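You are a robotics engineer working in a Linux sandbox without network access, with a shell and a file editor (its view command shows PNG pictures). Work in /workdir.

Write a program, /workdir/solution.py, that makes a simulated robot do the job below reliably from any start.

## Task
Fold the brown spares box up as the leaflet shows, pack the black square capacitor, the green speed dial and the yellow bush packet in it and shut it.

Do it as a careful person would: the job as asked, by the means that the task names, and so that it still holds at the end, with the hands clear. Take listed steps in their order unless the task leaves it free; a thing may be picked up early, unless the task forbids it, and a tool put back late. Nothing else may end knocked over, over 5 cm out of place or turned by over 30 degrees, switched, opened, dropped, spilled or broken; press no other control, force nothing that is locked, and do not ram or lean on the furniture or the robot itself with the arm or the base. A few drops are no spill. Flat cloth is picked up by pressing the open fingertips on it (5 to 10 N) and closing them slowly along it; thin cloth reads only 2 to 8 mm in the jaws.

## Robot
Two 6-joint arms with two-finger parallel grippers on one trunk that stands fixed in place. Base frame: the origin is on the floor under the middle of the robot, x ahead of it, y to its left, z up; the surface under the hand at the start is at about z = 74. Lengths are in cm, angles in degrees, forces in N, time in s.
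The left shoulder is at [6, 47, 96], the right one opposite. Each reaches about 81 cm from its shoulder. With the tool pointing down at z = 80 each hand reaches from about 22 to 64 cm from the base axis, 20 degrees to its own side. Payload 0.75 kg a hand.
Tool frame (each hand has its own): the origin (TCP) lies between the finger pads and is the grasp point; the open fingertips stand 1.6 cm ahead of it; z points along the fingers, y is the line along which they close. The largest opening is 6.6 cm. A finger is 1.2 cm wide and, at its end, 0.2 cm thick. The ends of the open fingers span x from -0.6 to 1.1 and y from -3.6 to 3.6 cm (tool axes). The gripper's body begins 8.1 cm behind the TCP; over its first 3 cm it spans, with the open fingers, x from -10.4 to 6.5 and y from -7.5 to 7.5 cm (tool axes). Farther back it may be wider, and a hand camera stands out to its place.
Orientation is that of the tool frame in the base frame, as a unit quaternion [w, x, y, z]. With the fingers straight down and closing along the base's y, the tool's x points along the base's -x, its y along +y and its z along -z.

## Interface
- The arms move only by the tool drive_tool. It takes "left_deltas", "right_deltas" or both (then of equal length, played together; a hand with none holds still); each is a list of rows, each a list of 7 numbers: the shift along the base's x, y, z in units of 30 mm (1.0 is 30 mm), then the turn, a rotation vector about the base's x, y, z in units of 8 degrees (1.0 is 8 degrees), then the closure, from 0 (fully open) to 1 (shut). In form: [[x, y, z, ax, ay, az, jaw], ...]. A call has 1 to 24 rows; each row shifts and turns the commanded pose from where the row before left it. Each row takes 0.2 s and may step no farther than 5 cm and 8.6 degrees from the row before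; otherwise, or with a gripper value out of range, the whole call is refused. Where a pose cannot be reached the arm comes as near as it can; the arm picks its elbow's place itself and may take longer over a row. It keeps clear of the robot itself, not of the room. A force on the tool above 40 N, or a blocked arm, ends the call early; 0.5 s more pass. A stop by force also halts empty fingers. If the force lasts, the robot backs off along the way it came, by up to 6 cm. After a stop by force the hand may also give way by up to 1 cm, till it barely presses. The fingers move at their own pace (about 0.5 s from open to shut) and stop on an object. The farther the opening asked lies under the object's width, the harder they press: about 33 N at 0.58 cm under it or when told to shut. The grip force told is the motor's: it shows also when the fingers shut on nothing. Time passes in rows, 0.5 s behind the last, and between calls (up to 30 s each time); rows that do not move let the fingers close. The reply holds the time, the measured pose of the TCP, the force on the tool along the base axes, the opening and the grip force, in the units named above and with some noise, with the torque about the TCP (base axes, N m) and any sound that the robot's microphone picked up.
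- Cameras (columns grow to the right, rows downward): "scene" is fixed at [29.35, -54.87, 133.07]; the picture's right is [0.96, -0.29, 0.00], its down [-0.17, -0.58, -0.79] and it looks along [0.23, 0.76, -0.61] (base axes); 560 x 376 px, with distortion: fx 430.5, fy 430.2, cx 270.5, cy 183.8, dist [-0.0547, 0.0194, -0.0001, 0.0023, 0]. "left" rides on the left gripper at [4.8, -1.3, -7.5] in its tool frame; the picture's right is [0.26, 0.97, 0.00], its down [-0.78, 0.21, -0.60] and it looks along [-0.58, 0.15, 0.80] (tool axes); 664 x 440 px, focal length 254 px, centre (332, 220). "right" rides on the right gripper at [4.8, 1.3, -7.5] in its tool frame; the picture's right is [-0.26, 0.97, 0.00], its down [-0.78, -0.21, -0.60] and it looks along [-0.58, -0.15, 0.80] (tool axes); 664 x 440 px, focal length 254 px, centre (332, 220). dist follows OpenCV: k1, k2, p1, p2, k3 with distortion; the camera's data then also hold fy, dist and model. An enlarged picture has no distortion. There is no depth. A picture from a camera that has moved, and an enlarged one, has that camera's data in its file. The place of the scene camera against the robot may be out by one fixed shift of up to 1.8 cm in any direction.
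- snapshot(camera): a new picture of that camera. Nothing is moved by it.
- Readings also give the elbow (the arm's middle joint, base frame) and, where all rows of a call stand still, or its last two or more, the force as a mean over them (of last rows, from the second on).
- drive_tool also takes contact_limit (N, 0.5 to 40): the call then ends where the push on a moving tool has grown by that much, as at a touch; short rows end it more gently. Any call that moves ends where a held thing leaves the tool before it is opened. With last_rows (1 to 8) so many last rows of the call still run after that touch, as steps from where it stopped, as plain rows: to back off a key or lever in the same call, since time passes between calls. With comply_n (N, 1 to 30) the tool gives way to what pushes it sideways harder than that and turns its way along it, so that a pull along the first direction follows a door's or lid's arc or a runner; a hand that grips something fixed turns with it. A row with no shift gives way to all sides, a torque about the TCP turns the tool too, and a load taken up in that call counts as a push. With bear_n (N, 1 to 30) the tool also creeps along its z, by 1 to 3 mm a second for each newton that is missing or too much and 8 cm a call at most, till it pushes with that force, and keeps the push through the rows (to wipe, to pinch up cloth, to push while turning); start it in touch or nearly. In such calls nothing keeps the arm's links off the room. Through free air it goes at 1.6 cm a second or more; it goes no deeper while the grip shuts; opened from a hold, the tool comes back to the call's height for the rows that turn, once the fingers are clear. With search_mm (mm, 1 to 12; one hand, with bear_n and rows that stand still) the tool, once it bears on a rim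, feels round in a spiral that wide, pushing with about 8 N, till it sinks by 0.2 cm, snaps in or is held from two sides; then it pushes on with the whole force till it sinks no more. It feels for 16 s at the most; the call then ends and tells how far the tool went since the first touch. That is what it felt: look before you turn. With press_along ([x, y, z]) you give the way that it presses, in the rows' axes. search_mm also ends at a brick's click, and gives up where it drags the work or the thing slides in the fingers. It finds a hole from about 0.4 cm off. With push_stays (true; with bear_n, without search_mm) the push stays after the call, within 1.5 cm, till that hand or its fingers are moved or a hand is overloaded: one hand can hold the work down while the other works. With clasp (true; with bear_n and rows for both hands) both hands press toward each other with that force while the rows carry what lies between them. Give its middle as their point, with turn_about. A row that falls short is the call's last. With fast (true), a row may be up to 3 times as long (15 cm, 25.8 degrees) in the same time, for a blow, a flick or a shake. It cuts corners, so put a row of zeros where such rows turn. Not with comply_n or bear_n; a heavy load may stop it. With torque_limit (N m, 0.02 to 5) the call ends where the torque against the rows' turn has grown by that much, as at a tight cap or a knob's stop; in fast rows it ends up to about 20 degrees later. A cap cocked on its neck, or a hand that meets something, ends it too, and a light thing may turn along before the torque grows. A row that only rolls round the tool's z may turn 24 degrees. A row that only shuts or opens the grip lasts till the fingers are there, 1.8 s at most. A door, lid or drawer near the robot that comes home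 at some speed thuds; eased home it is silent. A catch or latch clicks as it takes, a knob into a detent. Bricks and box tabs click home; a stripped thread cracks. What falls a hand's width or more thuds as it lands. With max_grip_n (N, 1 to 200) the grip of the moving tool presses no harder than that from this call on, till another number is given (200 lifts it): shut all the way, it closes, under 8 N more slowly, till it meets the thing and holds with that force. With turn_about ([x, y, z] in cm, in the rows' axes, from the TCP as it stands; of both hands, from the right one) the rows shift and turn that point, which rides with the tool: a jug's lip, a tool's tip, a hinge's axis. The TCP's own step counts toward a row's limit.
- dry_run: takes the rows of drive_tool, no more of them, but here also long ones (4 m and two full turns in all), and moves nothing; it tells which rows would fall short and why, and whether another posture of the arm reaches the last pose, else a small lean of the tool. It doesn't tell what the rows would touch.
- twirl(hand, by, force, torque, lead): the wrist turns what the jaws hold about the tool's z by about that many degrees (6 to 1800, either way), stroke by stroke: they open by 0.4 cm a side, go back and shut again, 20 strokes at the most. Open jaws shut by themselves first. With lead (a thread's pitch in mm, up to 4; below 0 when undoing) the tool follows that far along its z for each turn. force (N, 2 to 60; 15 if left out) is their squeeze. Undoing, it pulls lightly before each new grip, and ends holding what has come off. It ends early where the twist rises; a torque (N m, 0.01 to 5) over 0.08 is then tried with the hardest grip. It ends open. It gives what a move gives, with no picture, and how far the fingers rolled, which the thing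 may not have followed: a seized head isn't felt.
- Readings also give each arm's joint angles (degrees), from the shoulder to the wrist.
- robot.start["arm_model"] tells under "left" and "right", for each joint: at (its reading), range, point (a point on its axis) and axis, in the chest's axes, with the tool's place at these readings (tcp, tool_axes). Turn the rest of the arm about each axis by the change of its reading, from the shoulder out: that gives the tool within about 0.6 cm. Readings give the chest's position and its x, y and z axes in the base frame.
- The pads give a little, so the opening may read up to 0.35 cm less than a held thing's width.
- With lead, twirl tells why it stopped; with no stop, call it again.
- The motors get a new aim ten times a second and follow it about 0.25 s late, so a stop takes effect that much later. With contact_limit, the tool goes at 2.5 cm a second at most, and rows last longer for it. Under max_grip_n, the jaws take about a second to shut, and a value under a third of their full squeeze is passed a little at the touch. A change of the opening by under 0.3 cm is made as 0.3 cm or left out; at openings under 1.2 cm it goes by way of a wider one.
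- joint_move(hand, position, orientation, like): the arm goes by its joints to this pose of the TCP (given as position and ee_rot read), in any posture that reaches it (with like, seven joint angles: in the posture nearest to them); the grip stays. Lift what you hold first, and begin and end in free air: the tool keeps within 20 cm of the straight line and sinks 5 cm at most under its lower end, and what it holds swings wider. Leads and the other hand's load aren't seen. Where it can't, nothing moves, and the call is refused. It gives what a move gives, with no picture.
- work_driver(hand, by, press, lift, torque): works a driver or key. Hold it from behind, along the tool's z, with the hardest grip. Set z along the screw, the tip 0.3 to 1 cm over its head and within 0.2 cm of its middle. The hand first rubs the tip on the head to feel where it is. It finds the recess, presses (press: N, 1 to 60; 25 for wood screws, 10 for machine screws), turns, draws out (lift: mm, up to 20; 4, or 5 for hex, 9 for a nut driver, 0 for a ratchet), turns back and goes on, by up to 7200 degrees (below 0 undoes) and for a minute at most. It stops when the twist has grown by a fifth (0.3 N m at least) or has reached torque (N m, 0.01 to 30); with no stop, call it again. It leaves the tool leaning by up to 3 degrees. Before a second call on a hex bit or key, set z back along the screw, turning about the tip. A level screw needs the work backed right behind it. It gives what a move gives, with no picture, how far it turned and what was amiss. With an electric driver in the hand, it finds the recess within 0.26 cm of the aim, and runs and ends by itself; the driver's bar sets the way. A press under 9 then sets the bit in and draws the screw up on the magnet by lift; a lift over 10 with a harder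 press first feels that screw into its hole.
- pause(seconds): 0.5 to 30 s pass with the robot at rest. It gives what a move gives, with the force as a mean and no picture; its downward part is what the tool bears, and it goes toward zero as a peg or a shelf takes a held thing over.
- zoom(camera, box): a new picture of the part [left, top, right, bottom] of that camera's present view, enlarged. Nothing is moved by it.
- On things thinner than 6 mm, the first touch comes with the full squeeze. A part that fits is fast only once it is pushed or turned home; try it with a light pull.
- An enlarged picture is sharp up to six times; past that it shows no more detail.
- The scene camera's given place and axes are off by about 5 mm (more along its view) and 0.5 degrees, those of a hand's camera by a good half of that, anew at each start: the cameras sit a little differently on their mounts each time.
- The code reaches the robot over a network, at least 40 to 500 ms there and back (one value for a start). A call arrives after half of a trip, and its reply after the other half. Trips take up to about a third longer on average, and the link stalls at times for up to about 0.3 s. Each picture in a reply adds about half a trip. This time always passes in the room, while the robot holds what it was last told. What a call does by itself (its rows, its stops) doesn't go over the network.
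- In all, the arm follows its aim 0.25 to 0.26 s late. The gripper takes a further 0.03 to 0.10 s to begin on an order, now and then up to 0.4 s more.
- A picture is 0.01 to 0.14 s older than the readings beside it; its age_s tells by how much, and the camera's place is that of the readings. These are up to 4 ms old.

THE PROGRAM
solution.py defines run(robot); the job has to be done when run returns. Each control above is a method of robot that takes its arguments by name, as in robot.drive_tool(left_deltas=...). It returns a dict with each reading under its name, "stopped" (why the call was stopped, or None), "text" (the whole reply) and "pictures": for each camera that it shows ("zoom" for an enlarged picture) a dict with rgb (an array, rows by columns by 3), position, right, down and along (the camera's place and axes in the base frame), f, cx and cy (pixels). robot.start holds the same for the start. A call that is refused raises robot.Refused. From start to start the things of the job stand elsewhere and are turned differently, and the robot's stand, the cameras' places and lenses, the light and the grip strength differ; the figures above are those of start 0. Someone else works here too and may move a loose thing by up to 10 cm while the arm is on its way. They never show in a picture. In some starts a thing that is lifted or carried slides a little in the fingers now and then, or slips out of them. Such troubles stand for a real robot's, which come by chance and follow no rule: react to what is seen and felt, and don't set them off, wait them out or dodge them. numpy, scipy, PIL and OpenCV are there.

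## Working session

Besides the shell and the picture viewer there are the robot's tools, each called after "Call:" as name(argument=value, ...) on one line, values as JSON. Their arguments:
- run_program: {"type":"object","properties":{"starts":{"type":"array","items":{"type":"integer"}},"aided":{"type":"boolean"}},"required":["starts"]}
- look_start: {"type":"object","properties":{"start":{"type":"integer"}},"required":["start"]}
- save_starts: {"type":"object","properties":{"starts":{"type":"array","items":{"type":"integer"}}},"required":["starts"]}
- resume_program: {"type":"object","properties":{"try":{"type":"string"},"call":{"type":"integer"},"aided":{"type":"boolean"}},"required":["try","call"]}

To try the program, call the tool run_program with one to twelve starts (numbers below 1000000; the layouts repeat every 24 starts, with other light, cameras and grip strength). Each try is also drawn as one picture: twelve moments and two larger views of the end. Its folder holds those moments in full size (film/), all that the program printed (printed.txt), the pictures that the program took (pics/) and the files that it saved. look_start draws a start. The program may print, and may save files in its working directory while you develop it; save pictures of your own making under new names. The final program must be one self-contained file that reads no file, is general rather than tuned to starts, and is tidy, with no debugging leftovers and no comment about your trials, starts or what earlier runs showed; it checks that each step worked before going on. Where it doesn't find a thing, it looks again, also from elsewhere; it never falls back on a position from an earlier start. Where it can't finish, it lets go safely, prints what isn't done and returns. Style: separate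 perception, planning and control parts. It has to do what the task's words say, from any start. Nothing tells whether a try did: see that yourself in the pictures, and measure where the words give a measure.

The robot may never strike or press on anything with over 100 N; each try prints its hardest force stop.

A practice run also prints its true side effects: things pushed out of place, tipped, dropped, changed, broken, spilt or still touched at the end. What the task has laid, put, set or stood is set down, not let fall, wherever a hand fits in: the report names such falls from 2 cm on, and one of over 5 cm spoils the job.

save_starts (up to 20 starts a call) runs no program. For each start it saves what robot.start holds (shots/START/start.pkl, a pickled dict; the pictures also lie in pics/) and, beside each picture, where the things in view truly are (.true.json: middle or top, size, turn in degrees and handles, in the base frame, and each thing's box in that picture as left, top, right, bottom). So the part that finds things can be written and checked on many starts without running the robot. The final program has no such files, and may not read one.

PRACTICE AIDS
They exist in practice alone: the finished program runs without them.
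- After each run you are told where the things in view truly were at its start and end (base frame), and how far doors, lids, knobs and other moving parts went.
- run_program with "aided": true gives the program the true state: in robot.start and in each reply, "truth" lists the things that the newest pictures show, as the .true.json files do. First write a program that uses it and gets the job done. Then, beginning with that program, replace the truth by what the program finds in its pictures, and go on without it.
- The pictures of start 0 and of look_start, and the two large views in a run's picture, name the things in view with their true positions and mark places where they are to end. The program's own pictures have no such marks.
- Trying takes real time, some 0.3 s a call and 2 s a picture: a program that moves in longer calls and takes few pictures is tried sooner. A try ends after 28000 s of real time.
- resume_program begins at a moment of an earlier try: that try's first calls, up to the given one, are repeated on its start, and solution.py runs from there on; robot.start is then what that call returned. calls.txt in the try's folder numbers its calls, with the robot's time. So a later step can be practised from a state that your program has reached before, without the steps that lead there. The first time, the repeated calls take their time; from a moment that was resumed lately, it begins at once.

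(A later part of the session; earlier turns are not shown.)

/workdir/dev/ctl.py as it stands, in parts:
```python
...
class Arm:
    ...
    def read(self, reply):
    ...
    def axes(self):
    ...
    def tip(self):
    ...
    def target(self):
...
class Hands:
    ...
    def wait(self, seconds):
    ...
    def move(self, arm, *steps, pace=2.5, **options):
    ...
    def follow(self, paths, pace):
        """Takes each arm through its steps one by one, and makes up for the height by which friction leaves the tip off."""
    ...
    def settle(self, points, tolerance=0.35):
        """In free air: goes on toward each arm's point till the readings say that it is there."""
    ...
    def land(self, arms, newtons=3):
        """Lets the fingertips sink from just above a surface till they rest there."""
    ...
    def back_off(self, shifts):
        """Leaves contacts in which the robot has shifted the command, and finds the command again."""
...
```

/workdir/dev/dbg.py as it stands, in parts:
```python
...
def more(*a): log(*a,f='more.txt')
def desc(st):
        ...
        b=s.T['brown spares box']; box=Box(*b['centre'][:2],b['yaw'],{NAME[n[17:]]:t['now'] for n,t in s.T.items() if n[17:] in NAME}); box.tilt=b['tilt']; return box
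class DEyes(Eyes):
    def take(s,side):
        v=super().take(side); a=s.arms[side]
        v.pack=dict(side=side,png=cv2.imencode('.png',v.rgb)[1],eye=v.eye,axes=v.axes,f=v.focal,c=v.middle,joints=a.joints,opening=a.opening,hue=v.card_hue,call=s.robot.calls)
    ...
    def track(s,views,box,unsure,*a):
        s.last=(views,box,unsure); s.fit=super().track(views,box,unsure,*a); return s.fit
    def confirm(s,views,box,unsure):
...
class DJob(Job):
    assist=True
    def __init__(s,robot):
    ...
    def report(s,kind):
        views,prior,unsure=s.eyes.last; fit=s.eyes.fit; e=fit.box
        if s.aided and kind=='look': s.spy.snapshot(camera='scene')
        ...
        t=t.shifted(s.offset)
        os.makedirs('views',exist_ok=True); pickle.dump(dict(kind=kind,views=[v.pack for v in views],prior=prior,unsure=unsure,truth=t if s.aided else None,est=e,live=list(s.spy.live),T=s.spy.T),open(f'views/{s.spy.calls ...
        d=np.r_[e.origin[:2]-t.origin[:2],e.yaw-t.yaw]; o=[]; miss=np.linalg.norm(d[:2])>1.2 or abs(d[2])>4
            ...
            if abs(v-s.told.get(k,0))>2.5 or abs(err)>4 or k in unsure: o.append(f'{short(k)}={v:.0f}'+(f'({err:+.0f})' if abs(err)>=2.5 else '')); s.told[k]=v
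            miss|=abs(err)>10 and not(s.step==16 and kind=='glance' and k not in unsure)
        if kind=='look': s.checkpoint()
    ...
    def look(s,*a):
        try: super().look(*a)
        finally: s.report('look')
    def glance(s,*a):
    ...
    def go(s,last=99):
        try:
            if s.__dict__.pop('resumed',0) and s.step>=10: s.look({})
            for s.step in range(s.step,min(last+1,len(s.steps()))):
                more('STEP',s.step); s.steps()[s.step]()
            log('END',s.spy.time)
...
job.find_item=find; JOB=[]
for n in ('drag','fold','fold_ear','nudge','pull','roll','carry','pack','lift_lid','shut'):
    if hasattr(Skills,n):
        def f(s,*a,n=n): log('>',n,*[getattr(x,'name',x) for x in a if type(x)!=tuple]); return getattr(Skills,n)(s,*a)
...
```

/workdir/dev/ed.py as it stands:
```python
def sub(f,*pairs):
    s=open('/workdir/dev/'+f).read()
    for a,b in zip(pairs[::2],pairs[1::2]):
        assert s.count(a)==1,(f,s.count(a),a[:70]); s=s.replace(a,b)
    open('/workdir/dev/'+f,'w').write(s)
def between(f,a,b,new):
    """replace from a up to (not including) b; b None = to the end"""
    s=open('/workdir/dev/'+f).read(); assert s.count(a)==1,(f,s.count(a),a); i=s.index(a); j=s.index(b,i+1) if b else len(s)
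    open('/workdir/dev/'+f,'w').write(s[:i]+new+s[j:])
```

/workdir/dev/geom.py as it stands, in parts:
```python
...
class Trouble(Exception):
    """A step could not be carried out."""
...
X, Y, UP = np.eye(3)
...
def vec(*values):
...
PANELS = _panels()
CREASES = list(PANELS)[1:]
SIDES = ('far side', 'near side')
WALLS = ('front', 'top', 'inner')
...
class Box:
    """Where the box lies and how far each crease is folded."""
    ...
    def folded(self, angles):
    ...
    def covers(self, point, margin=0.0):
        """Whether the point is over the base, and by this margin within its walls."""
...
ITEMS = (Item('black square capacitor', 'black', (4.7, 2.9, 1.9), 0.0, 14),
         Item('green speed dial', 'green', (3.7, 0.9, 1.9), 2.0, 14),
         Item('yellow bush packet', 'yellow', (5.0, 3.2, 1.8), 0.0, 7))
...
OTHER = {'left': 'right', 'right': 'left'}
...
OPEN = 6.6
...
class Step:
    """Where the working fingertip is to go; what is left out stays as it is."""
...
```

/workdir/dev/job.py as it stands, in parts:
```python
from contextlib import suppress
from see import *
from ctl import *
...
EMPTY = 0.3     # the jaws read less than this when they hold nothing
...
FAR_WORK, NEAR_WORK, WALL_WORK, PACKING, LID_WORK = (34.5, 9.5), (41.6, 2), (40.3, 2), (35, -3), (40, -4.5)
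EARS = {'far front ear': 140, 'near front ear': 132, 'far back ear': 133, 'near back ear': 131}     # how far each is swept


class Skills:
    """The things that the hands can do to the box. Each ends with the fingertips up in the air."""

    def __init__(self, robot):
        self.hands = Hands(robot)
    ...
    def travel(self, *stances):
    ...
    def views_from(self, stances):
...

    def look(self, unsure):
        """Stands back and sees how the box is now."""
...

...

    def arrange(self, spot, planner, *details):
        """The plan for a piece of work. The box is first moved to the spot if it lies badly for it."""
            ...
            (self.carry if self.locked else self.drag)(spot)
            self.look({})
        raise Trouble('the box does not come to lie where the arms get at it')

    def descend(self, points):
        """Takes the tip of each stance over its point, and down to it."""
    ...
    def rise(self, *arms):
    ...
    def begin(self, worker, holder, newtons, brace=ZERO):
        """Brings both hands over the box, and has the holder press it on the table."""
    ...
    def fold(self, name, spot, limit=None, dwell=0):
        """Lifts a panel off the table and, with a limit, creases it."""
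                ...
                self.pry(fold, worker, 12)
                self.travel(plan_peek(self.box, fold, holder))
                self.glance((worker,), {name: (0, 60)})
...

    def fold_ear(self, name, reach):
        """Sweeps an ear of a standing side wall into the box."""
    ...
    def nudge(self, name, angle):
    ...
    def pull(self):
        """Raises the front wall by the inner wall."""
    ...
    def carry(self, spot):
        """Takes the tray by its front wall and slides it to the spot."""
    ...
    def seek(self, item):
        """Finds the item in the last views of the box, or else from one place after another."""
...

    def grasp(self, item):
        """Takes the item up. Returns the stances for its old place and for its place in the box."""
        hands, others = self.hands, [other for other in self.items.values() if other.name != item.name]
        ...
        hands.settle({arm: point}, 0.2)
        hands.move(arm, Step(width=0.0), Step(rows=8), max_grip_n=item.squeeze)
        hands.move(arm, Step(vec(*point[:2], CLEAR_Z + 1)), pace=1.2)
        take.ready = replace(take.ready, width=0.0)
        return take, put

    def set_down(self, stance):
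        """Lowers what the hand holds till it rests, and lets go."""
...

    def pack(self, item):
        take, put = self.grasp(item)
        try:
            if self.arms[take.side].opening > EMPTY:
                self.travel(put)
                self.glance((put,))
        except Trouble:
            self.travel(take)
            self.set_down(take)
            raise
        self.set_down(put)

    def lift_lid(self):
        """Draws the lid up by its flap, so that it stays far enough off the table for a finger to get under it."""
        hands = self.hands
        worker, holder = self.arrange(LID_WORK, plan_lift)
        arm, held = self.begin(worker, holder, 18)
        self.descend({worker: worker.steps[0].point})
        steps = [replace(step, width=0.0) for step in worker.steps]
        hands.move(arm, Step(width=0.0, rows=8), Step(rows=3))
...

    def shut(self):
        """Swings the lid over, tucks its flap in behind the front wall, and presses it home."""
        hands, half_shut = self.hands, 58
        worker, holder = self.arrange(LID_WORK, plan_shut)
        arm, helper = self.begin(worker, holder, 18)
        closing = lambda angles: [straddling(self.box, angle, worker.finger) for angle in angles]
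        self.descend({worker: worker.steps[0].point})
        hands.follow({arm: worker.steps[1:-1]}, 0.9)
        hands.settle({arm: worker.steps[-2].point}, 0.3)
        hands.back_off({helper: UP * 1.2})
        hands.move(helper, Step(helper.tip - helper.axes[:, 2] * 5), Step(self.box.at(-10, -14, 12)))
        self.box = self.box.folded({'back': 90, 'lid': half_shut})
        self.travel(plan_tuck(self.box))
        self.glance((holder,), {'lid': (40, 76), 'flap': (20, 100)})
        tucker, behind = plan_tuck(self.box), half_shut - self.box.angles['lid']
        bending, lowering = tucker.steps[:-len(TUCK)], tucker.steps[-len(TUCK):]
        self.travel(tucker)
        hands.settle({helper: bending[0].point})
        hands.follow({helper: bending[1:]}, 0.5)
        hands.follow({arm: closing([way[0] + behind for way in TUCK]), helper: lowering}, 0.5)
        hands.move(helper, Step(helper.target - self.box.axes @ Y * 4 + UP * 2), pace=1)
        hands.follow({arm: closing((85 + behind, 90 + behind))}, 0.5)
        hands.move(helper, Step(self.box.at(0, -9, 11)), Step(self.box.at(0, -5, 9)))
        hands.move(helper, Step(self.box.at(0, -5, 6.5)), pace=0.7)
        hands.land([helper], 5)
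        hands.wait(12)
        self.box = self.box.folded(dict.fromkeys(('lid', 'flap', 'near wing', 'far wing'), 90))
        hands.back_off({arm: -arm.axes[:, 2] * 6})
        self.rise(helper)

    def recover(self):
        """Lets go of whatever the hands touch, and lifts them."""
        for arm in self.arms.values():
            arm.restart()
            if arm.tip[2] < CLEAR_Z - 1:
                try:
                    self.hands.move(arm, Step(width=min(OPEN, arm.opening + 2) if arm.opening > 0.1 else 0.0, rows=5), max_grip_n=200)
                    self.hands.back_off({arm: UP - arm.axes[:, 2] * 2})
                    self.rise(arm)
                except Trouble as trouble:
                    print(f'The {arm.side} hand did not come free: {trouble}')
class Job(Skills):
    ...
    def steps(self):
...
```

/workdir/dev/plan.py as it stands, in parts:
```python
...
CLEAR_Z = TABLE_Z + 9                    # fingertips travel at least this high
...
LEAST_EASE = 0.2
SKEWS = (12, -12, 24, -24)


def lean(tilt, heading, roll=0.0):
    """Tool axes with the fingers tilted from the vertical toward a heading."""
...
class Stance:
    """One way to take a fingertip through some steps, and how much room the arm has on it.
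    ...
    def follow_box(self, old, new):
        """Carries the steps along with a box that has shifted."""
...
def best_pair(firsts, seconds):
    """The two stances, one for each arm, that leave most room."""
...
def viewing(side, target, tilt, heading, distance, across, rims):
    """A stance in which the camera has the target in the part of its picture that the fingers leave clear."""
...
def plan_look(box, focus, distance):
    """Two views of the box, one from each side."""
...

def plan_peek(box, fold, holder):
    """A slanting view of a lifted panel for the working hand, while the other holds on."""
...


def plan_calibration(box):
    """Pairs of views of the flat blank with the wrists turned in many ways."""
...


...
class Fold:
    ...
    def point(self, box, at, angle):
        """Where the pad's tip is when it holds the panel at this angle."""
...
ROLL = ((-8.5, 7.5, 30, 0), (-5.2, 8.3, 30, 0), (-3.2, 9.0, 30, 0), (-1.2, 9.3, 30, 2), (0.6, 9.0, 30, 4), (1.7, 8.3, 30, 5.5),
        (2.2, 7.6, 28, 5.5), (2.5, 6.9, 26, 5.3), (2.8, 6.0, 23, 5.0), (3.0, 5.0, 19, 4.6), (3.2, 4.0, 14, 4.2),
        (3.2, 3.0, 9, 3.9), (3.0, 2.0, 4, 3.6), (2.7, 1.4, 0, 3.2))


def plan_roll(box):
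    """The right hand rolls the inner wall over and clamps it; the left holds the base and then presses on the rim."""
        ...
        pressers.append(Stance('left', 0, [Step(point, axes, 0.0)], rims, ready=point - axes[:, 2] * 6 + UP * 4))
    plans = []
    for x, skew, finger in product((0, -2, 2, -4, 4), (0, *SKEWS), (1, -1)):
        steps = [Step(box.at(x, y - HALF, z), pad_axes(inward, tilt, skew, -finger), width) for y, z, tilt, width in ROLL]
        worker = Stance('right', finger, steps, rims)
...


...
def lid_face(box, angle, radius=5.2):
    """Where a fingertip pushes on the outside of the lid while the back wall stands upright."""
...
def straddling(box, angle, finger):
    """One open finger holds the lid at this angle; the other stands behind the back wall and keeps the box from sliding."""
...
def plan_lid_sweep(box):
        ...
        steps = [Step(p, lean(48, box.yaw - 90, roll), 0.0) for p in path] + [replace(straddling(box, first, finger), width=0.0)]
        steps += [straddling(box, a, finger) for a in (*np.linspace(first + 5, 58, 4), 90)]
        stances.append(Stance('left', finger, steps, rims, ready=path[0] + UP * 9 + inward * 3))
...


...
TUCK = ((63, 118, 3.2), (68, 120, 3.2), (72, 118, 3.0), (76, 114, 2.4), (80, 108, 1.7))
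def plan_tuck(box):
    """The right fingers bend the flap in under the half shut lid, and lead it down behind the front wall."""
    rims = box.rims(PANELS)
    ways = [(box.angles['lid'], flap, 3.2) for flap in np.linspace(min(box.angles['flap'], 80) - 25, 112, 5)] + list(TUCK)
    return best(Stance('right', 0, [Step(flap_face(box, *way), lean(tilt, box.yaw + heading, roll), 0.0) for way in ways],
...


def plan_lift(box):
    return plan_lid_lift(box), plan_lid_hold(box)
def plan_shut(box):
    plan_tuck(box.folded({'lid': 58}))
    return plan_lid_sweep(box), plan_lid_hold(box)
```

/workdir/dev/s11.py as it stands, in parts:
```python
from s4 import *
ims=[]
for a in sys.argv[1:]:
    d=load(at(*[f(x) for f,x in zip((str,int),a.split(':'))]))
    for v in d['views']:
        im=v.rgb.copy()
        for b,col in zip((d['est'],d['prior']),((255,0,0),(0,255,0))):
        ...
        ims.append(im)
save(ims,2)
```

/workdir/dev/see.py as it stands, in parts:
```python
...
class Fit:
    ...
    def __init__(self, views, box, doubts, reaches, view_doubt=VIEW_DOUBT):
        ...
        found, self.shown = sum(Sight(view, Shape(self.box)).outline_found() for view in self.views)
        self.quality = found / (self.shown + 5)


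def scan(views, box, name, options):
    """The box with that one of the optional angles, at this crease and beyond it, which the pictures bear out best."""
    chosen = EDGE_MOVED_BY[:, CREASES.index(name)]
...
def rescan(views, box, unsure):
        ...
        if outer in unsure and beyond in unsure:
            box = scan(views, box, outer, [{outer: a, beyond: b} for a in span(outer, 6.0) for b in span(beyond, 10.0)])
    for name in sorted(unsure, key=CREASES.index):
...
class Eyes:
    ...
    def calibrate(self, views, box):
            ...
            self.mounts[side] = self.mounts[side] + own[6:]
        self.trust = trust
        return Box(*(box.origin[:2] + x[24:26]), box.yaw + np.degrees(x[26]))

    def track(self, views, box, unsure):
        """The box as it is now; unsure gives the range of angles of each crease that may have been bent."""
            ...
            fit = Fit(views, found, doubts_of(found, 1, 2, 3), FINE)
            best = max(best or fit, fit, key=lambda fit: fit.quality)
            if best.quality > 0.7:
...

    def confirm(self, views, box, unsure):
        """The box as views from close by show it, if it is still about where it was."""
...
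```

```bash
cd /workdir/dev; ./L 1 220 | tail -5; ./M 081 872 930 170
```

```text
L 1409s c850 q0.96/219 (41.1,-3.0,2) front=90(-3) top=75 inner=104(-6) back=22 flap=68 ns=91(+3) nfe=90 nbe=87 nw=100 fs=89 ffe=90 fbe=86 fw=101 
> shut G 1462s c883 q0.81/34 (40.9,-3.4,3) inner=104(-7) back=90 lid=52(+3) flap=67(-44) nbe=90(-3) fbe=90(-5) MISS
L 1510s c909 q0.93/180 (41.0,-3.9,4)[0.5 0.  0.3] front=90(-5) back=88 lid=94 flap=85(+7) nw=100(-10) fs=90(+5) fbe=90(-4) fw=100(-10) MISS
  fixed c910
END 1511.3
872 l[0.5 7.3 10.7] F[1 0 1] w6.6 back=90 lid=8 nbe=90 fbe=90
873 l[0.8 6.4 10] F[-3 5 2] w6.6 lid=18
874 l[0.9 5.3 9.3] F[-2 6 2] w6.6 lid=32
875 l[0.9 4.4 8.5] F[-2 3 5] w6.6 lid=47
876 l[0.8 4.1 8.1] F[-1 4 3] w6.6 lid=53
877 l[0.8 4 8] F[4 -1 -2] w6.6 lid=55
878 l[-0.1 3.6 8.3] F[4 -1 -1] w6.6 lid=54 flap=67
879 r[-6.7 -3.5 5.8] F[2 3 -3] w0.0 ns=91 box=(41.3,-3.9,3)
880 r[-10 -13.7 12.5] F[1 2 -3] w0.0 
881 r[-9.9 -26.5 25.5] F[0 1 -3] w0.0 lid=53
882 r[-0.2 -15 13.6] F[-0 0 3] w0.0 lid=52 box=(41.3,-4.0,3)
884 r[0.2 -14.9 14] F[5 1 -2] w0.0 
885 r[-0.3 -7.5 14.2] F[-4 -3 2] w0.0 
886 r[0.1 -7.6 13.3] F[-4 -3 1] w0.0 flap=68
887 r[0.3 -7.1 12.5] F[-2 -2 1] w0.0 flap=81
888 r[0.3 -6.6 11.7] F[-2 -3 2] w0.0 back=88 lid=56 flap=91
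889 r[0.6 -6 11.1] F[-2 -4 2] w0.0 flap=106
890 l[-0.6 3 8.1] F[-4 5 5] w6.6 r[0.5 -6.3 9.3] F[-0 -2 2] w0.0 back=90 lid=58 flap=114
891 l[-0.5 2.8 7.5] F[-3 5 6] w6.6 r[0.5 -6.5 7.9] F[1 -1 2] w0.0 lid=65 flap=117
892 l[-0.4 2.8 6.8] F[-2 5 4] w6.6 r[0.4 -6.8 7.1] F[1 -1 1] w0.0 lid=73 flap=118
893 l[-0.4 2.7 6.3] F[-4 5 4] w6.6 r[0.7 -7.4 6.7] F[1 -2 1] w0.0 back=88 lid=80 flap=109
894 l[-0.4 2.8 6] F[-4 5 3] w6.6 r[0.6 -7.7 6.4] F[2 -1 1] w0.0 back=87 lid=85 flap=92 fbe=89
895 r[0.2 -11.2 8.4] F[4 2 -3] w0.0 
896 l[-0.9 2.4 6] F[0 1 -1] w6.6 box=(41.2,-4.3,4)
897 l[-0.7 2.2 5.6] F[-2 2 4] w6.6 back=88 lid=89 flap=90 fbe=90 fw=100 box=(41.3,-4.5,4)
898 r[-0 -5 9] F[-3 -2 2] w0.0 box=(41.4,-4.5,4)
899 r[-0 -5 6.6] F[2 1 3] w0.0 lid=90 flap=89
900 r[-0.1 -5.1 5.4] F[-5 -5 11] w0.0 b5 lid=95 flap=85 box=(41.5,-4.4,4)
901 r[-0.1 -5.1 5.5] F[-0 1 5] w0.0 b5 
903 l[-1.8 5.5 10] F[4 -3 -3] w6.6 
904 r[0 -5.1 8.8] F[-0 0 -4] w0.0 lid=94 box=(41.4,-4.5,4)
905 l[1.8 16.3 29.2] F[0 -1 -3] w6.6 r[-7.8 -7.2 29.5] F[-0 1 -2] w6.6 
```

```bash
cd /workdir/dev
python s11.py 081:883 081:908 079:906
```

```text
(no output)
```

View /workdir/dev/m.png

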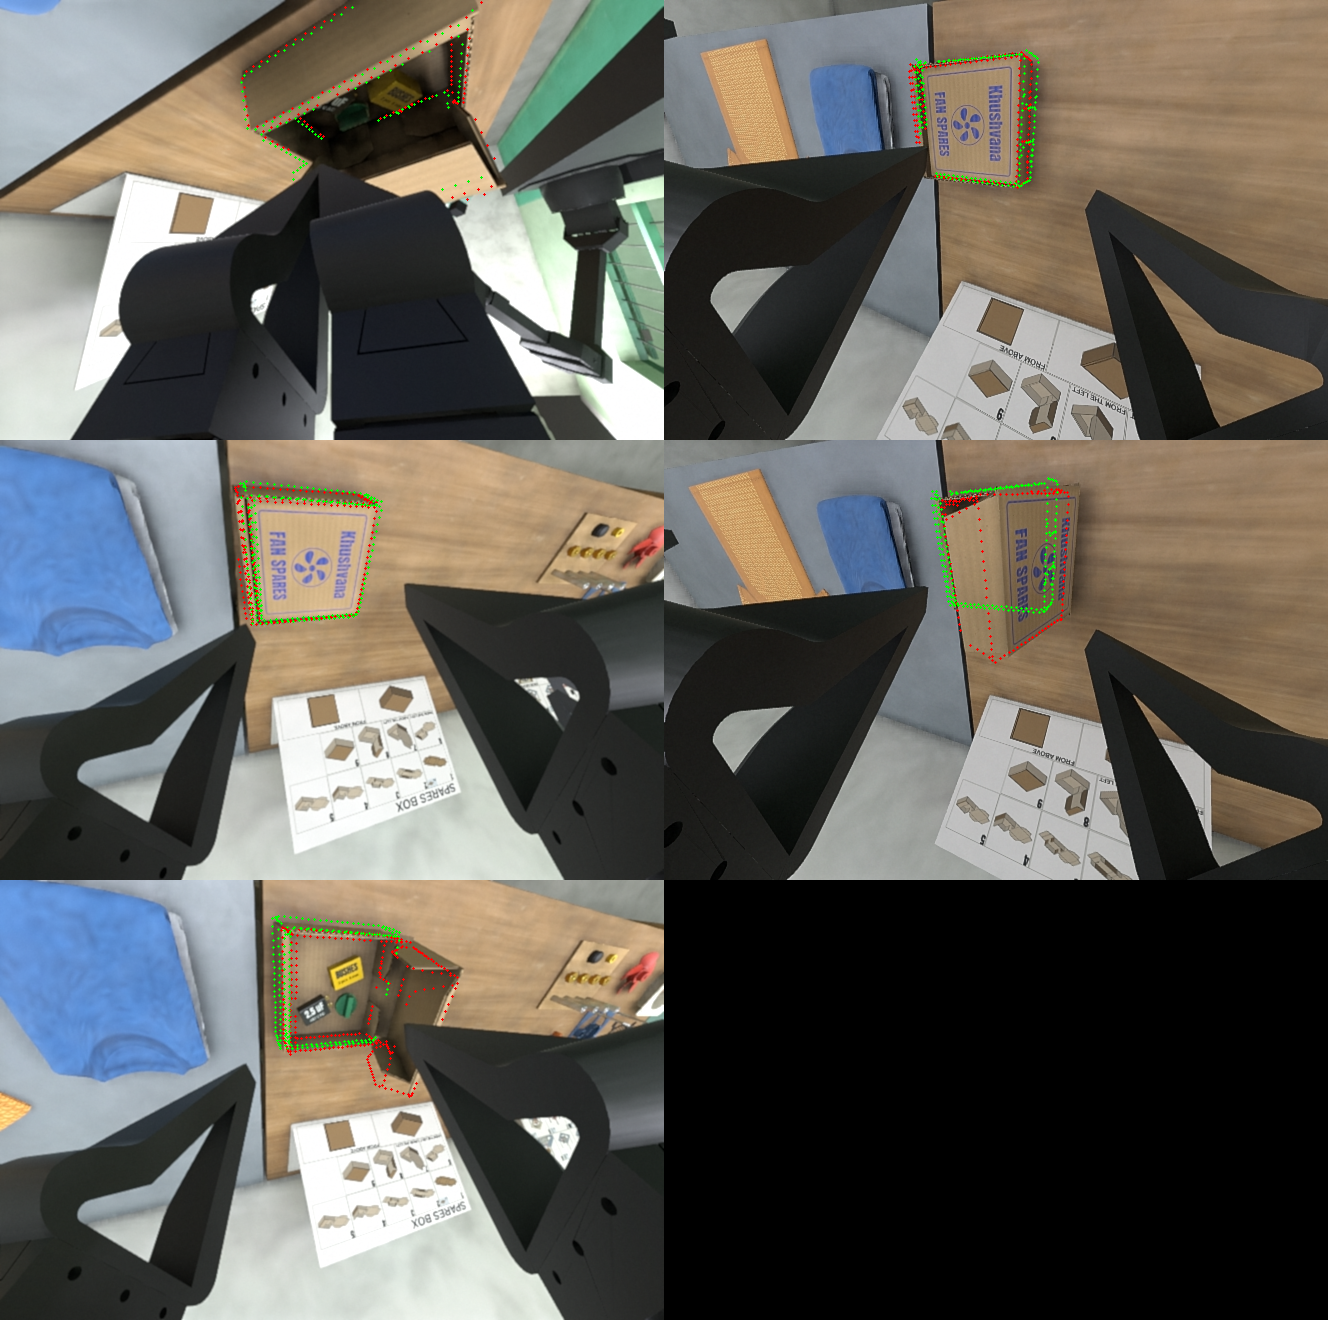

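```bash
cd /workdir/runs; for d in 074_* 073_start21; do echo $d; grep -A9 '> pull' $d/log.txt | sed -e 's/ q0[^ ]* ([^)]*)\(\[[^]]*\]\)\?//' | cut -c1-130 | grep -v '^G' | head -8; done
```

```text
074_start10
> pull
L 756s c451 front=46(+3) inner=28(-7) 
> nudge near side 97
L 793s c475 inner=28(-7) ns=88 
> roll
TXT 875.8 ['heard: click, click']
L 892s c534 front=90 top=79 inner=100 fs=89 ffe=90 
END 891.9
074_start18
> pull
L 600s c391 front=47 inner=28(+5) ns=77(+5) 
> nudge far side 97
L 631s c414 inner=28(+5) ns=77(+4) fs=86 
> nudge near side 97
L 667s c441 inner=28(+5) ns=89(+4) 
> roll
074_start3
> pull
L 700s c453 front=46 inner=28(-3) ns=80(+4) 
> nudge near side 97
L 734s c479 ns=92(+3) 
> roll
TXT 810.9 ['heard: click, click']
L 831s c538 front=90 top=81 inner=98 nfe=90 nbe=84(+4) fs=89 ffe=90 
END 830.7
074_start5
> pull
L 615s c420 front=43(+3) inner=27(-6) ns=80(+4) ffe=88(+5) 
> nudge near side 97
L 646s c445 inner=27(-6) ns=91(+4) ffe=88(+5) 
> roll
TXT 720.4 ['heard: click, click']
L 735s c505 front=90 top=80 inner=100(-3) ns=91(+4) fbe=79(+9) 
END 734.7
073_start21
> pull
L 810s c486 front=56(-8) top=1(+8) inner=14(+6) ns=69(+19) fs=75(+9) MISS
  fixed c487
> nudge far side 97
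L 851s c513 inner=14(+5) fs=85 
> nudge near side 97
L 890s c538 inner=14(+5) ns=82(+4) 
> roll
```

```bash
cd /workdir/dev; python - <<'E'
from ed import *
between('see.py','    def track(self','    def confirm(','''    def track(self, views, box, guesses):
        """The box as it is now. Each guess gives the range of angles of the creases that may have been bent."""
        fits, sides = [], {name: (60, 100) for name in SIDES if box.angles[name] > 50}
        for reach, spread in ((4, 10), (15, 40)):
            for unsure in guesses:
                angles = box.angles | {name: (low + high) / 2 for name, (low, high) in unsure.items() if not low <= box.angles[name] <= high}
                found = search(views, box.folded(angles), reach, spread)
                fit = Fit(views, found, doubts_of(found, 2, 5, 4), COARSE[1:] + FINE[:2])
                found = rescan(fit.views, fit.box.folded(angles), sides | unsure)
                fits.append(Fit(views, found, doubts_of(found, 1, 2, 3), FINE))
            best = max(fits, key=Fit.agreement)
            if best.quality > 0.75:
                break
        return best

''')
sub('see.py',"""        self.quality = found / (self.shown + 5)
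""","""        self.quality = found / (self.shown + 5)

    def agreement(self):
        return sum(Sight(view, Shape(self.box)).agreement() for view in self.views)
""")
E
cat > s13.py <<'E'
from s4 import *
SHUT={'back':(86,92),'lid':(68,98),'flap':(84,110)}; SPRUNG={'back':(10,76),'lid':(0,70),'flap':(20,100)}
for a in ('081:908','079:906','080:889','077:863'):
    d=load(at(*[f(x) for f,x in zip((str,int),a.split(':'))])); t=d['truth']; E=Eyes(None,{})
    p=d['prior'].folded({'back':90,'lid':58,'flap':67,'near wing':100,'far wing':100})
    print(a,t.origin[:2],[round(t.angles[k]) for k in SHUT])
    for g in (SHUT,SPRUNG):
        t0=time.time(); f=E.track(d['views'],p,[g]); print('   ',f.box.origin[:2],[round(f.box.angles[k]) for k in SHUT],'q%.2f a%.0f t%.1f'%(f.quality,f.agreement(),time.time()-t0))
E
python s13.py; cat s5.py
```

```text
081:908 [41.01 -3.9 ] [88, 94, 85]
    [41.46 -3.74] [87, 94, 84] q0.95 a144 t0.3
    [42.12 -3.2 ] [77, 69, 88] q0.35 a-19 t1.9
079:906 [41.51 -3.  ] [52, 54, 37]
    [42.39 -2.81] [92, 87, 99] q0.62 a85 t0.8
    [41.93 -2.92] [75, 21, 74] q0.71 a112 t2.0
080:889 [ 40.81 -12.9 ] [41, 10, 67]
    [40.66 -7.6 ] [94, 85, 108] q0.65 a129 t0.8
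    [40.41 -6.05] [31, 61, 95] q0.56 a140 t1.9
077:863 [39.91 -4.5 ] [22, 0, 68]
    [39.55  9.56] [86, 92, 108] q0.40 a165 t0.8
    [39.8  11.74] [52, 69, 95] q0.60 a186 t1.9
from s4 import *
def one(f):
    d=load(f); t=d['truth']; t0=time.time()
    prior=d['prior']; unsure=dict(d['unsure'])
    E=Eyes(None,{}); fit=E.track(d['views'],prior,unsure) if d['kind']=='look' else E.confirm(d['views'],prior,unsure); e=fit.box
    return f,{k:(t.angles[k],e.angles[k]-t.angles[k]) for k in CREASES},np.r_[e.origin[:2]-t.origin[:2],e.yaw-t.yaw],fit.quality,time.time()-t0
if __name__=='__main__':
    F=[f for p in sys.argv[1].split(',') for f in files(p,sys.argv[2] if len(sys.argv)>2 else 'look')]
    R=Pool(2).map(one,F)
    print(len(R),'time %.2f'%np.mean([r[4] for r in R]),'pose rms',np.sqrt(np.mean([r[2]**2 for r in R],0)),'q',np.percentile([r[3] for r in R],[0,5,50]))
    for k in CREASES:
        e=np.array([r[1][k][1] for r in R if r[1][k][0]>16])
        if len(e): print(f'{short(k)}: n{len(e)} {np.median(e):+.1f}±{np.percentile(abs(e-np.median(e)),90):.1f}',end=' | ')
    print()
    for f,a,p,q,_ in R:
        bad=[f'{short(k)}={v:.0f}({e:+.0f})' for k,(v,e) in a.items() if abs(e)>(6 if v>16 else 11)]
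        if bad or abs(p[:2]).max()>0.7 or abs(p[2])>2.5: print(f[14:-15]+':'+f[-8:-4],p.round(1),'q%.2f'%q,*bad)
```

```bash
cd /workdir/dev; python - <<'E'
from ed import *
sub('see.py',"""
    def agreement(self):
        return sum(Sight(view, Shape(self.box)).agreement() for view in self.views)
""","","key=Fit.agreement","key=lambda fit: fit.quality","span(outer, 6.0) for b in span(beyond, 10.0)","span(outer, 5.0) for b in span(beyond, 7.0)")
sub('s5.py',"E.track(d['views'],prior,unsure) if","E.track(d['views'],prior,unsure if type(unsure)!=dict else [unsure]) if","unsure=dict(d['unsure'])","unsure=d['unsure']")
E
cat > s13.py <<'E'
from s4 import *
G=[{'back':(86,92),'lid':(68,98),'flap':(84,110)},{'back':(10,40),'lid':(0,2)},{'back':(36,54),'lid':(0,30)},{'back':(44,60),'lid':(28,64),'flap':(20,80)}]
for a in ('081:908','079:906','080:889','077:863'):
    d=load(at(*[f(x) for f,x in zip((str,int),a.split(':'))])); t=d['truth']; E=Eyes(None,{})
    p=d['prior'].folded({'back':90,'lid':58,'flap':67,'near wing':100,'far wing':100})
    print(a,t.origin[:2],[round(t.angles[k]) for k in G[0]])
    for g in [[g] for g in G]+[G]:
        t0=time.time(); f=E.track(d['views'],p,g); print('   ',f.box.origin[:2],[round(f.box.angles[k]) for k in G[0]],'q%.2f t%.1f'%(f.quality,time.time()-t0))
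E
python s13.py; python s5.py '07[457]*'
```

```text
081:908 [41.01 -3.9 ] [88, 94, 85]
    [41.46 -3.74] [87, 94, 84] q0.95 t0.3
    [41.45 -3.53] [40, 0, 67] q0.53 t0.8
    [41.43 -3.26] [39, 30, 67] q0.51 t1.0
    [41.73 -6.95] [53, 63, 77] q0.56 t1.0
    [41.46 -3.74] [87, 94, 84] q0.95 t1.5
079:906 [41.51 -3.  ] [52, 54, 37]
    [42.39 -2.81] [92, 87, 99] q0.62 t0.8
    [42.28 -2.8 ] [40, 0, 67] q0.42 t0.7
    [42.34 -2.69] [53, 31, 67] q0.59 t0.9
    [41.91 -2.07] [60, 46, 50] q0.85 t0.4
    [41.91 -2.07] [60, 46, 50] q0.85 t1.5
080:889 [ 40.81 -12.9 ] [41, 10, 67]
    [40.64 -7.55] [87, 89, 108] q0.63 t0.8
    [ 41.3  -12.91] [41, 0, 67] q0.79 t0.3
    [ 41.38 -12.77] [35, 17, 67] q0.93 t0.4
    [39.86 -4.58] [50, 52, 80] q0.47 t1.0
    [ 41.38 -12.77] [35, 17, 67] q0.93 t1.5
077:863 [39.91 -4.5 ] [22, 0, 68]
    [40.14  0.54] [86, 92, 105] q0.54 t0.8
    [40.31 -4.55] [21, 0, 67] q0.95 t0.3
    [40.11  1.24] [36, 25, 67] q0.63 t1.0
    [39.8   9.77] [44, 50, 63] q0.57 t1.1
    [40.31 -4.55] [21, 0, 67] q0.95 t1.7
80 time 0.41 pose rms [0.26 0.6  0.47] q [0.64 0.93 0.97]
front: n32 -4.8±7.3 | top: n23 +3.7±2.4 | inner: n68 -1.5±5.7 | back: n2 +0.8±1.9 | flap: n3 +0.4±0.7 | ns: n60 +3.2±2.6 | nfe: n50 +0.7±3.8 | nbe: n40 -0.5±1.9 | nw: n4 -0.6±0.2 | fs: n72 +0.7±2.8 | ffe: n54 +0.3±4.6 | fbe: n44 -0.5±1.3 | fw: n5 -0.1±0.4 | 
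074_start10:0450 [0.3 0.  0.9] q0.96 inner=28(-7)
074_start10:0474 [ 0.2 -0.   0.9] q0.95 inner=28(-7)
074_start18:0300 [0.3 0.1 0. ] q0.98 ns=76(+7)
074_start3:0146 [ 0.  -0.  -0.2] q0.98 inner=28(-7)
074_start3:0165 [ 0.  -0.  -0.1] q0.98 inner=28(-7)
074_start3:0452 [ 0.1  0.  -0.4] q0.98 inner=28(-7)
074_start5:0444 [ 0.1 -0.2 -0.2] q0.97 inner=27(-6)
074_start5:0504 [ 0.1  0.  -0.1] q0.97 fbe=79(+9)
077_start10:0724 [0.4 0.  0.6] q0.96 top=75(+6)
077_start10:0769 [0.4 0.  0.6] q0.95 top=75(+6)
077_start10:0814 [0.5 0.1 0.4] q0.96 top=75(+6)
077_start10:0843 [ 0.4 -0.1  0.8] q0.95 top=75(+6)
077_start10:0863 [0.3 5.3 1.4] q0.64 lid=-0(+36) fs=89(+6)
```

```bash
cd /workdir/dev; cp job.py job_081.py; python - <<'E'
from ed import *
sub('see.py',"if best.quality > 0.75:","if best.quality > 0.8:","        self.trust = trust\n","")
between('plan.py','def plan_peek(','def plan_calibration(','''def plan_peek(box, target, holder):
    """A slanting view of a spot for the free hand, while the other holds on."""
    side, s = OTHER[holder.side], 1 if holder.side == 'left' else -1
    views = [viewing(side, target, tilt, box.yaw + s * heading, 33, box.axes @ Y, box.rims())
             for heading, tilt in product((45, 60, 30, 75), (40, 33, 48))]
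    return best_pair(views, [holder])[0]


''')
sub('plan.py',"""(3.0, 2.0, 4, 3.6), (2.7, 1.4, 0, 3.2))
""","""(3.0, 2.0, 4, 3.6), (2.7, 1.4, 0, 3.2))
# Where the inner wall is already bent far over, the trailing finger first stands the front wall up.
SECOND_ROLL = ((-2.0, 8.2, 42, 6.6), (1.5, 8.2, 42, 6.6), (4.1, 8.2, 42, 6.6), (3.5, 6.8, 33, 5.2), (3.2, 5.6, 24, 4.5), *ROLL[-5:])
""","""    plans = []
    for x, skew, finger in product((0, -2, 2, -4, 4)""","""    plans, way = [], ROLL if sum(box.angles[name] for name in WALLS) < 115 else SECOND_ROLL
    for x, skew, finger in product((0, -2, 2, -4, 4)""","for y, z, tilt, width in ROLL]","for y, z, tilt, width in way]",
"np.linspace(min(box.angles['flap'], 80) - 25, 112, 5)]","(25, 50, 72, 92, 112)]",
"def plan_lift(box):",'''def plan_lid_press(box):
    """The right fingers press the tucked lid down."""
    points, rims = (lid_face(box, box.angles['lid'], 13) + UP * 2, box.at(0, -5, 6.5)), box.rims(PANELS)
    return best(Stance('right', 0, [Step(point, lean(tilt, box.yaw + heading, roll), 0.0) for point in points], rims)
                for tilt, heading, roll in product((45, 40, 35), (75, 60, 45), (180, 0)))


def plan_lift(box):''')
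between('job.py','    def look(self','    def arrange(','''    def look(self, guesses=({},)):
        """Stands back and sees how the box is now."""
        fits = []
        for focus, distance in (((-2, 4), 40), ((0, 0), 43), ((0, 12), 43)):
            with suppress(Trouble):
                fits.append(self.eyes.track(self.views_from(plan_look(self.box, focus, distance)), self.box, guesses))
                if fits[-1].quality > 0.75:
                    break
        fit = max(fits, key=lambda fit: fit.quality, default=None)
        if fit is None or fit.quality < 0.5:
            raise Trouble('the box is not to be seen')
        self.box, self.views = fit.box, fit.views

    def glance(self, stances, unsure=()):
        """Makes sure, from where the hands are, that the box lies as the stances expect."""
        fit = self.eyes.confirm([self.eyes.take(stance.side) for stance in stances], self.box, dict(unsure))
        if fit.shown > 30 and fit.quality < 0.42:
            raise Trouble('the box has moved')
        for stance in stances:
            stance.follow_box(self.box, fit.box)
        self.box = fit.box

''')
sub('job.py',"            self.look({})\n        raise Trouble('the box does","            self.look()\n        raise Trouble('the box does",
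"self.travel(plan_peek(self.box, fold, holder))","self.travel(plan_peek(self.box, fold.point(self.box, fold.pry_at, 0) + self.box.axes @ fold.inward * 4, holder))")
between('job.py','    def pack(self, item):','    def lift_lid(','''    def pack(self, item):
        """Carries the item into the box. What cannot be taken there is put back."""
        take, put = self.reach_for(item)
        arm = self.arms[take.side]
        try:
            self.hands.move(arm, Step(width=0.0), Step(rows=8), max_grip_n=item.squeeze)
            self.hands.move(arm, Step(vec(*arm.target[:2], CLEAR_Z + 1)), pace=1.2)
            if arm.opening > EMPTY:
                self.travel(put)
                self.glance((put,))
            self.set_down(put)
        except Trouble:
            if arm.width == 0 and arm.opening > EMPTY:
                self.rise(arm)
                self.travel(take)
                self.set_down(take)
            raise

''')
sub('job.py','''    def grasp(self, item):
        """Takes the item up. Returns''','''    def reach_for(self, item):
        """Brings the open fingers round the item. Returns''',
"""        hands.move(arm, Step(width=0.0), Step(rows=8), max_grip_n=item.squeeze)
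        hands.move(arm, Step(vec(*point[:2], CLEAR_Z + 1)), pace=1.2)
        take.ready""","        take.ready")
between('job.py','    def shut(self):','XXXX','') if 0 else None
s=open('job.py').read(); s=s[:s.index('    def shut(self):')]+'''    def shut(self):
        """Swings the lid over, tucks its flap in behind the front wall, and presses it home."""
        hands = self.hands
        worker, holder = self.arrange(LID_WORK, plan_shut)
        arm, helper = self.begin(worker, holder, 18)
        self.descend({worker: worker.steps[0].point})
        hands.follow({arm: worker.steps[1:-1]}, 0.9)
        hands.settle({arm: worker.steps[-2].point}, 0.3)
        hands.back_off({helper: UP * 1.2})
        hands.move(helper, Step(helper.tip - helper.axes[:, 2] * 5), Step(self.box.at(-10, -14, 12)))
        self.box = self.box.folded({'back': 90, 'lid': HALF_SHUT})
        peek = plan_peek(self.box, self.box.at(0, -2, 7), worker)
        self.travel(peek)
        self.glance((peek,), {'lid': (37, 76)})
        tucker, lag = plan_tuck(self.box), HALF_SHUT - self.box.angles['lid']
        closing = lambda angles: [straddling(self.box, angle + lag, worker.finger) for angle in angles]
        bending, lowering = tucker.steps[:-len(TUCK)], tucker.steps[-len(TUCK):]
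        self.travel(tucker)
        hands.settle({helper: bending[0].point})
        hands.follow({helper: bending[1:]}, 0.5)
        hands.follow({arm: closing([way[0] for way in TUCK]), helper: lowering}, 0.5)
        hands.move(helper, Step(helper.target - self.box.axes @ Y * 4 + UP * 3), pace=1)
        hands.follow({arm: closing((85, 88))}, 0.5)
        self.box = self.box.folded({'lid': 86, 'flap': 94})
        self.press_lid()
        hands.back_off({arm: -arm.axes[:, 2] * 6})

    def press_lid(self):
        stance = plan_lid_press(self.box)
        self.travel(stance)
        arm, = self.descend({stance: stance.steps[0].point})
        self.hands.move(arm, stance.steps[1], pace=0.5)
        self.hands.land([arm], 5)
        self.hands.wait(12)
        self.rise(arm)

    def recover(self):
        """Lets go of whatever the hands touch, and lifts them."""
        for arm in self.arms.values():
            try:
                if arm.tip[2] < CLEAR_Z - 1:
                    self.hands.move(arm, Step(width=min(OPEN, arm.opening + 2) if arm.opening > 0.1 else 0.0, rows=5), max_grip_n=200)
                    self.hands.back_off({arm: UP * 1.5})
                if arm.tip[2] < CLEAR_Z + 9:
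                    self.hands.back_off({arm: -arm.axes[:, 2] * 4})
                    self.rise(arm)
            except Trouble as trouble:
                print(f'The {arm.side} hand did not come free: {trouble}')


@dataclass
class Task:
    """A step of the job: how to tell that it is done, how to make an attempt, and how the creases may lie after one."""
    what: str
    done: Callable
    attempt: Callable
    guesses: tuple = ({},)
    tries: int = 4


class Job(Skills):
    """The order of the work. Each step is tried, looked at, and tried again if it has not worked."""

    def ensure(self, task):
        for count in range(task.tries):
            if task.done():
                return
            try:
                task.attempt(count)
            except Trouble as trouble:
                print(f'While trying to {task.what}: {trouble}')
                self.recover()
            self.look(task.guesses)
        if not task.done():
            raise Trouble(f'could not {task.what}')

    def find_box(self):
        for guess in ((38, 10), (36, 24), (44, 0), (48, 14)):
            self.box = Box(*guess, 0)
            views = self.views_from(plan_look(self.box, (0, 6), 42))
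            box = self.eyes.discover(views, self.box)
            if box is not None:
                self.box = box
                for pair in plan_calibration(box):
                    views += self.views_from(pair)
                box = self.eyes.calibrate(views, box)
            if box is not None:
                self.box = box
                return self.look()
        raise Trouble('the flat box is not to be seen')

    def folding(self, name, least, attempt, unsure):
        return Task(f'fold the {name}', lambda: self.box.angles[name] >= least, attempt, (unsure,))

    def side_task(self, name, spot):
        ears = {ear: (-48, 12) for ear in EARS if PANELS[ear][0] == name}
        return self.folding(name, 74, lambda count: self.fold(name, spot, 152 + 5 * count, 10), {name: (0, 110)} | ears)

    def ear_task(self, name):
        return self.folding(name, 80, lambda count: self.fold_ear(name, EARS[name] + 10 * count), {name: (-20, 124)})

    def wing_task(self, name):
        return self.folding(name, 87, lambda count: self.fold(name, LID_WORK, 170, 4 + 4 * count), {name: (0, 115)})

    def item_task(self, item):
        def packed():
            found = self.seek(item)
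            return found is not None and self.box.covers(found.place, 1)

        def attempt(count):
            if item.name not in self.items:
                self.carry(np.add(PACKING, (0, 12 * (count % 2))))
            elif np.linalg.norm(self.box.origin[:2] - PACKING) > 4 and not count:
                self.carry(PACKING)
            else:
                self.pack(self.items[item.name])
        return Task(f'pack the {item.name}', packed, attempt, tries=7)

    def stand_sides(self, *wanted):
        """Nudges each side wall once for each of these angles that it falls short of."""
        for name, (count, least) in product(SIDES, enumerate(wanted)):
            if self.box.angles[name] < least:
                self.nudge(name, 97 + 6 * count)
                self.look()

    def raise_front(self, _):
        self.stand_sides(82, 82)
        self.pull()

    def lock_front(self, _):
        self.stand_sides(89, 85)
        self.roll()

    def is_shut(self):
        return self.box.angles['back'] > 80 and self.box.angles['back'] + self.box.angles['lid'] > 176

    def close_lid(self, _):
        if self.box.angles['back'] > 80 and self.box.angles['lid'] > 74:
            self.press_lid()
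        else:
            self.shut()

    def tasks(self):
        return [self.side_task('far side', FAR_WORK),
                self.folding('inner', 10, lambda _: self.fold('inner', FAR_WORK), {'inner': (0, 60)}),
                self.side_task('near side', NEAR_WORK),
                *map(self.ear_task, EARS),
                self.folding('front', 35, self.raise_front, {'front': (0, 80), 'inner': (0, 70)}),
                Task('lock the front wall', lambda: self.locked, self.lock_front, WALL_STATES),
                *map(self.item_task, ITEMS),
                *map(self.wing_task, ('far wing', 'near wing')),
                self.folding('flap', 55, lambda count: self.fold('flap', LID_WORK, 128 + 6 * count), {'flap': (0, 110)}),
                self.folding('back', 13, lambda _: self.lift_lid(), {'back': (0, 50)}),
                Task('shut the lid', self.is_shut, self.close_lid, LID_STATES, 5)]


def run(robot):
    job = Job(robot)
    left = job.tasks()
    try:
        job.find_box()
        while left:
            job.ensure(left[0])
            left.pop(0)
        print('The box is folded, packed and shut.')
    except Trouble as trouble:
        job.recover()
        print(f'Stopped: {trouble}. Not done: {", ".join(task.what for task in left)}.')
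'''
open('job.py','w').write(s)
sub('job.py',"from contextlib import suppress\n","from collections.abc import Callable\nfrom contextlib import suppress\n",
"# how far each is swept\n","""# how far each is swept
# How the creases may lie after an attempt at the front wall, and at the lid.
WALL_STATES = ({'front': (86, 92), 'top': (76, 84), 'inner': (96, 104)},
               {'front': (30, 70), 'top': (0, 20), 'inner': (10, 60)}, {'front': (35, 92), 'top': (15, 66), 'inner': (50, 125)})
LID_STATES = ({'back': (86, 92), 'lid': (68, 98), 'flap': (84, 110)}, {'back': (10, 40), 'lid': (0, 2), 'flap': (50, 80)},
              {'back': (36, 54), 'lid': (0, 30), 'flap': (50, 80)}, {'back': (44, 60), 'lid': (28, 64), 'flap': (20, 80)})
""")
sub('plan.py',"np.linspace(first + 5, 58, 4), 90)","np.linspace(first + 5, HALF_SHUT, 4), 90)","{'lid': 58}","{'lid': HALF_SHUT}","SKEWS = (12, -12, 24, -24)\n","SKEWS = (12, -12, 24, -24)\nHALF_SHUT = 58                           # the lid's angle when its flap is bent in\n")
sub('dbg.py',"s.last=(views,box,unsure); s.fit=super().track(views,box,unsure,*a); return s.fit","s.last=(views,box,unsure); s.fit=super().track(views,box,unsure,*a); s.fits.append((s.fit,s.last)); return s.fit",
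"class DEyes(Eyes):\n","class DEyes(Eyes):\n    fits=[]\n",
"        try: super().look(*a)\n        finally: s.report('look')","        s.eyes.fits.clear()\n        try: super().look(*a)\n        finally:\n            if s.eyes.fits: s.eyes.fit,s.eyes.last=max(s.eyes.fits,key=lambda f:f[0].quality); s.report('look')",
"views,prior,unsure=s.eyes.last;","views,prior,full=s.eyes.last; unsure=full if kind=='glance' else full[0];","prior=prior,unsure=unsure","prior=prior,unsure=full",
"not(s.step==16 and kind=='glance' and k not in unsure)","not(s.step==17 and (kind=='glance' and k not in unsure or 'wing' in k))",
"s.step>=10: s.look({})","10<=s.step<=12: s.look()",
"""min(last+1,len(s.steps()))):
                more('STEP',s.step); s.steps()[s.step]()""","""min(last+1,18)):
                more('STEP',s.step); s.ensure(s.tasks()[s.step-1]) if s.step else s.find_box()""",
"'lift_lid','shut'):","'lift_lid','shut','press_lid'):")
E
cat > t6.py <<'E'
from dbg import *
for x,y,yaw in ((40.3,2,0),(43,-1,8),(37.5,-1,-8),(43,5,-8),(37.5,5,8)):
    box=Box(x,y,yaw,{n:90 for n in CREASES}|{'back':0,'lid':0,'flap':0,'near wing':0,'far wing':0,'front':50,'top':35,'inner':65})
    try: print(x,y,yaw,*map(desc,plan_roll(box)),sep=' | ')
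    except Trouble as t: print(x,y,yaw,t)
for x,y,yaw in ((40,-4.5,0),(43,-7,-8),(37,-2,8),(43,-2,8),(37,-7,-8)):
    box=Box(x,y,yaw,{n:90 for n in CREASES}|{'back':22,'lid':0,'flap':67}); a,h=plan_shut(box); b=box.folded({'back':90,'lid':58})
    print(desc(plan_peek(b,b.at(0,-2,7),a)),'|',desc(plan_tuck(b)),'|',desc(plan_lid_press(b.folded({'lid':86}))))
E
python t6.py
```

```text
40.3 | 2 | 0 | r tilt43 az72 x[-1.   0.1 -0.2] f1 e0.6 | l tilt30 az-91 x[-1.  0. -0.] f0 e0.9 | l tilt66 az-90 x[-0.   0.4 -0.9] f0 e0.7
43 | -1 | 8 | r tilt43 az116 x[-0.9 -0.3  0.2] f1 e0.8 | l tilt30 az-51 x[ 0.9 -0.1  0.4] f0 e0.7 | l tilt66 az-52 x[-0.3  0.3 -0.9] f0 e0.9
37.5 | -1 | -8 | r tilt43 az100 x[-1.  -0.   0.2] f1 e0.6 | l tilt23 az-55 x[ 0.9 -0.2  0.3] f0 e1.1 | l tilt62 az-98 x[ 1.  -0.1 -0. ] f0 e0.5
43 | 5 | -8 | r tilt42 az82 x[-1.   0.1  0. ] f1 e0.6 | l tilt37 az-87 x[ 0.7 -0.6  0.5] f0 e0.7 | l tilt62 az-68 x[ 0.9  0.4 -0. ] f0 e0.7
37.5 | 5 | 8 | r tilt43 az116 x[-0.9 -0.3  0.2] f1 e0.6 | l tilt37 az-72 x[ 0.8 -0.4  0.5] f0 e0.7 | l tilt62 az-52 x[-0.3  0.4 -0.9] f0 e0.8
r tilt31 az61 x[-0.8 -0.3 -0.4] f0 e3.4 | r tilt45 az75 x[-0.2 -0.7 -0.7] f0 e1.6 | r tilt45 az75 x[-0.2 -0.7 -0.7] f0 e1.7
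r tilt31 az53 x[-0.9 -0.2 -0.4] f0 e3.3 | r tilt45 az67 x[-0.3 -0.7 -0.7] f0 e1.3 | r tilt45 az67 x[-0.3 -0.7 -0.7] f0 e1.4
r tilt31 az69 x[-0.8 -0.4 -0.4] f0 e3.5 | r tilt45 az83 x[-0.1 -0.7 -0.7] f0 e2.1 | r tilt45 az83 x[-0.1 -0.7 -0.7] f0 e2.0
r tilt31 az69 x[-0.8 -0.4 -0.4] f0 e3.8 | r tilt45 az83 x[-0.1 -0.7 -0.7] f0 e2.1 | r tilt45 az83 x[-0.1 -0.7 -0.7] f0 e2.4
r tilt31 az53 x[-0.9 -0.2 -0.4] f0 e3.3 | r tilt45 az67 x[-0.3 -0.7 -0.7] f0 e1.2 | r tilt45 az67 x[-0.3 -0.7 -0.7] f0 e1.1
```

```bash
cd /workdir/dev; sed -i 's/    assist=True/    assist=False/' dbg.py
```

```text
(no output)
```

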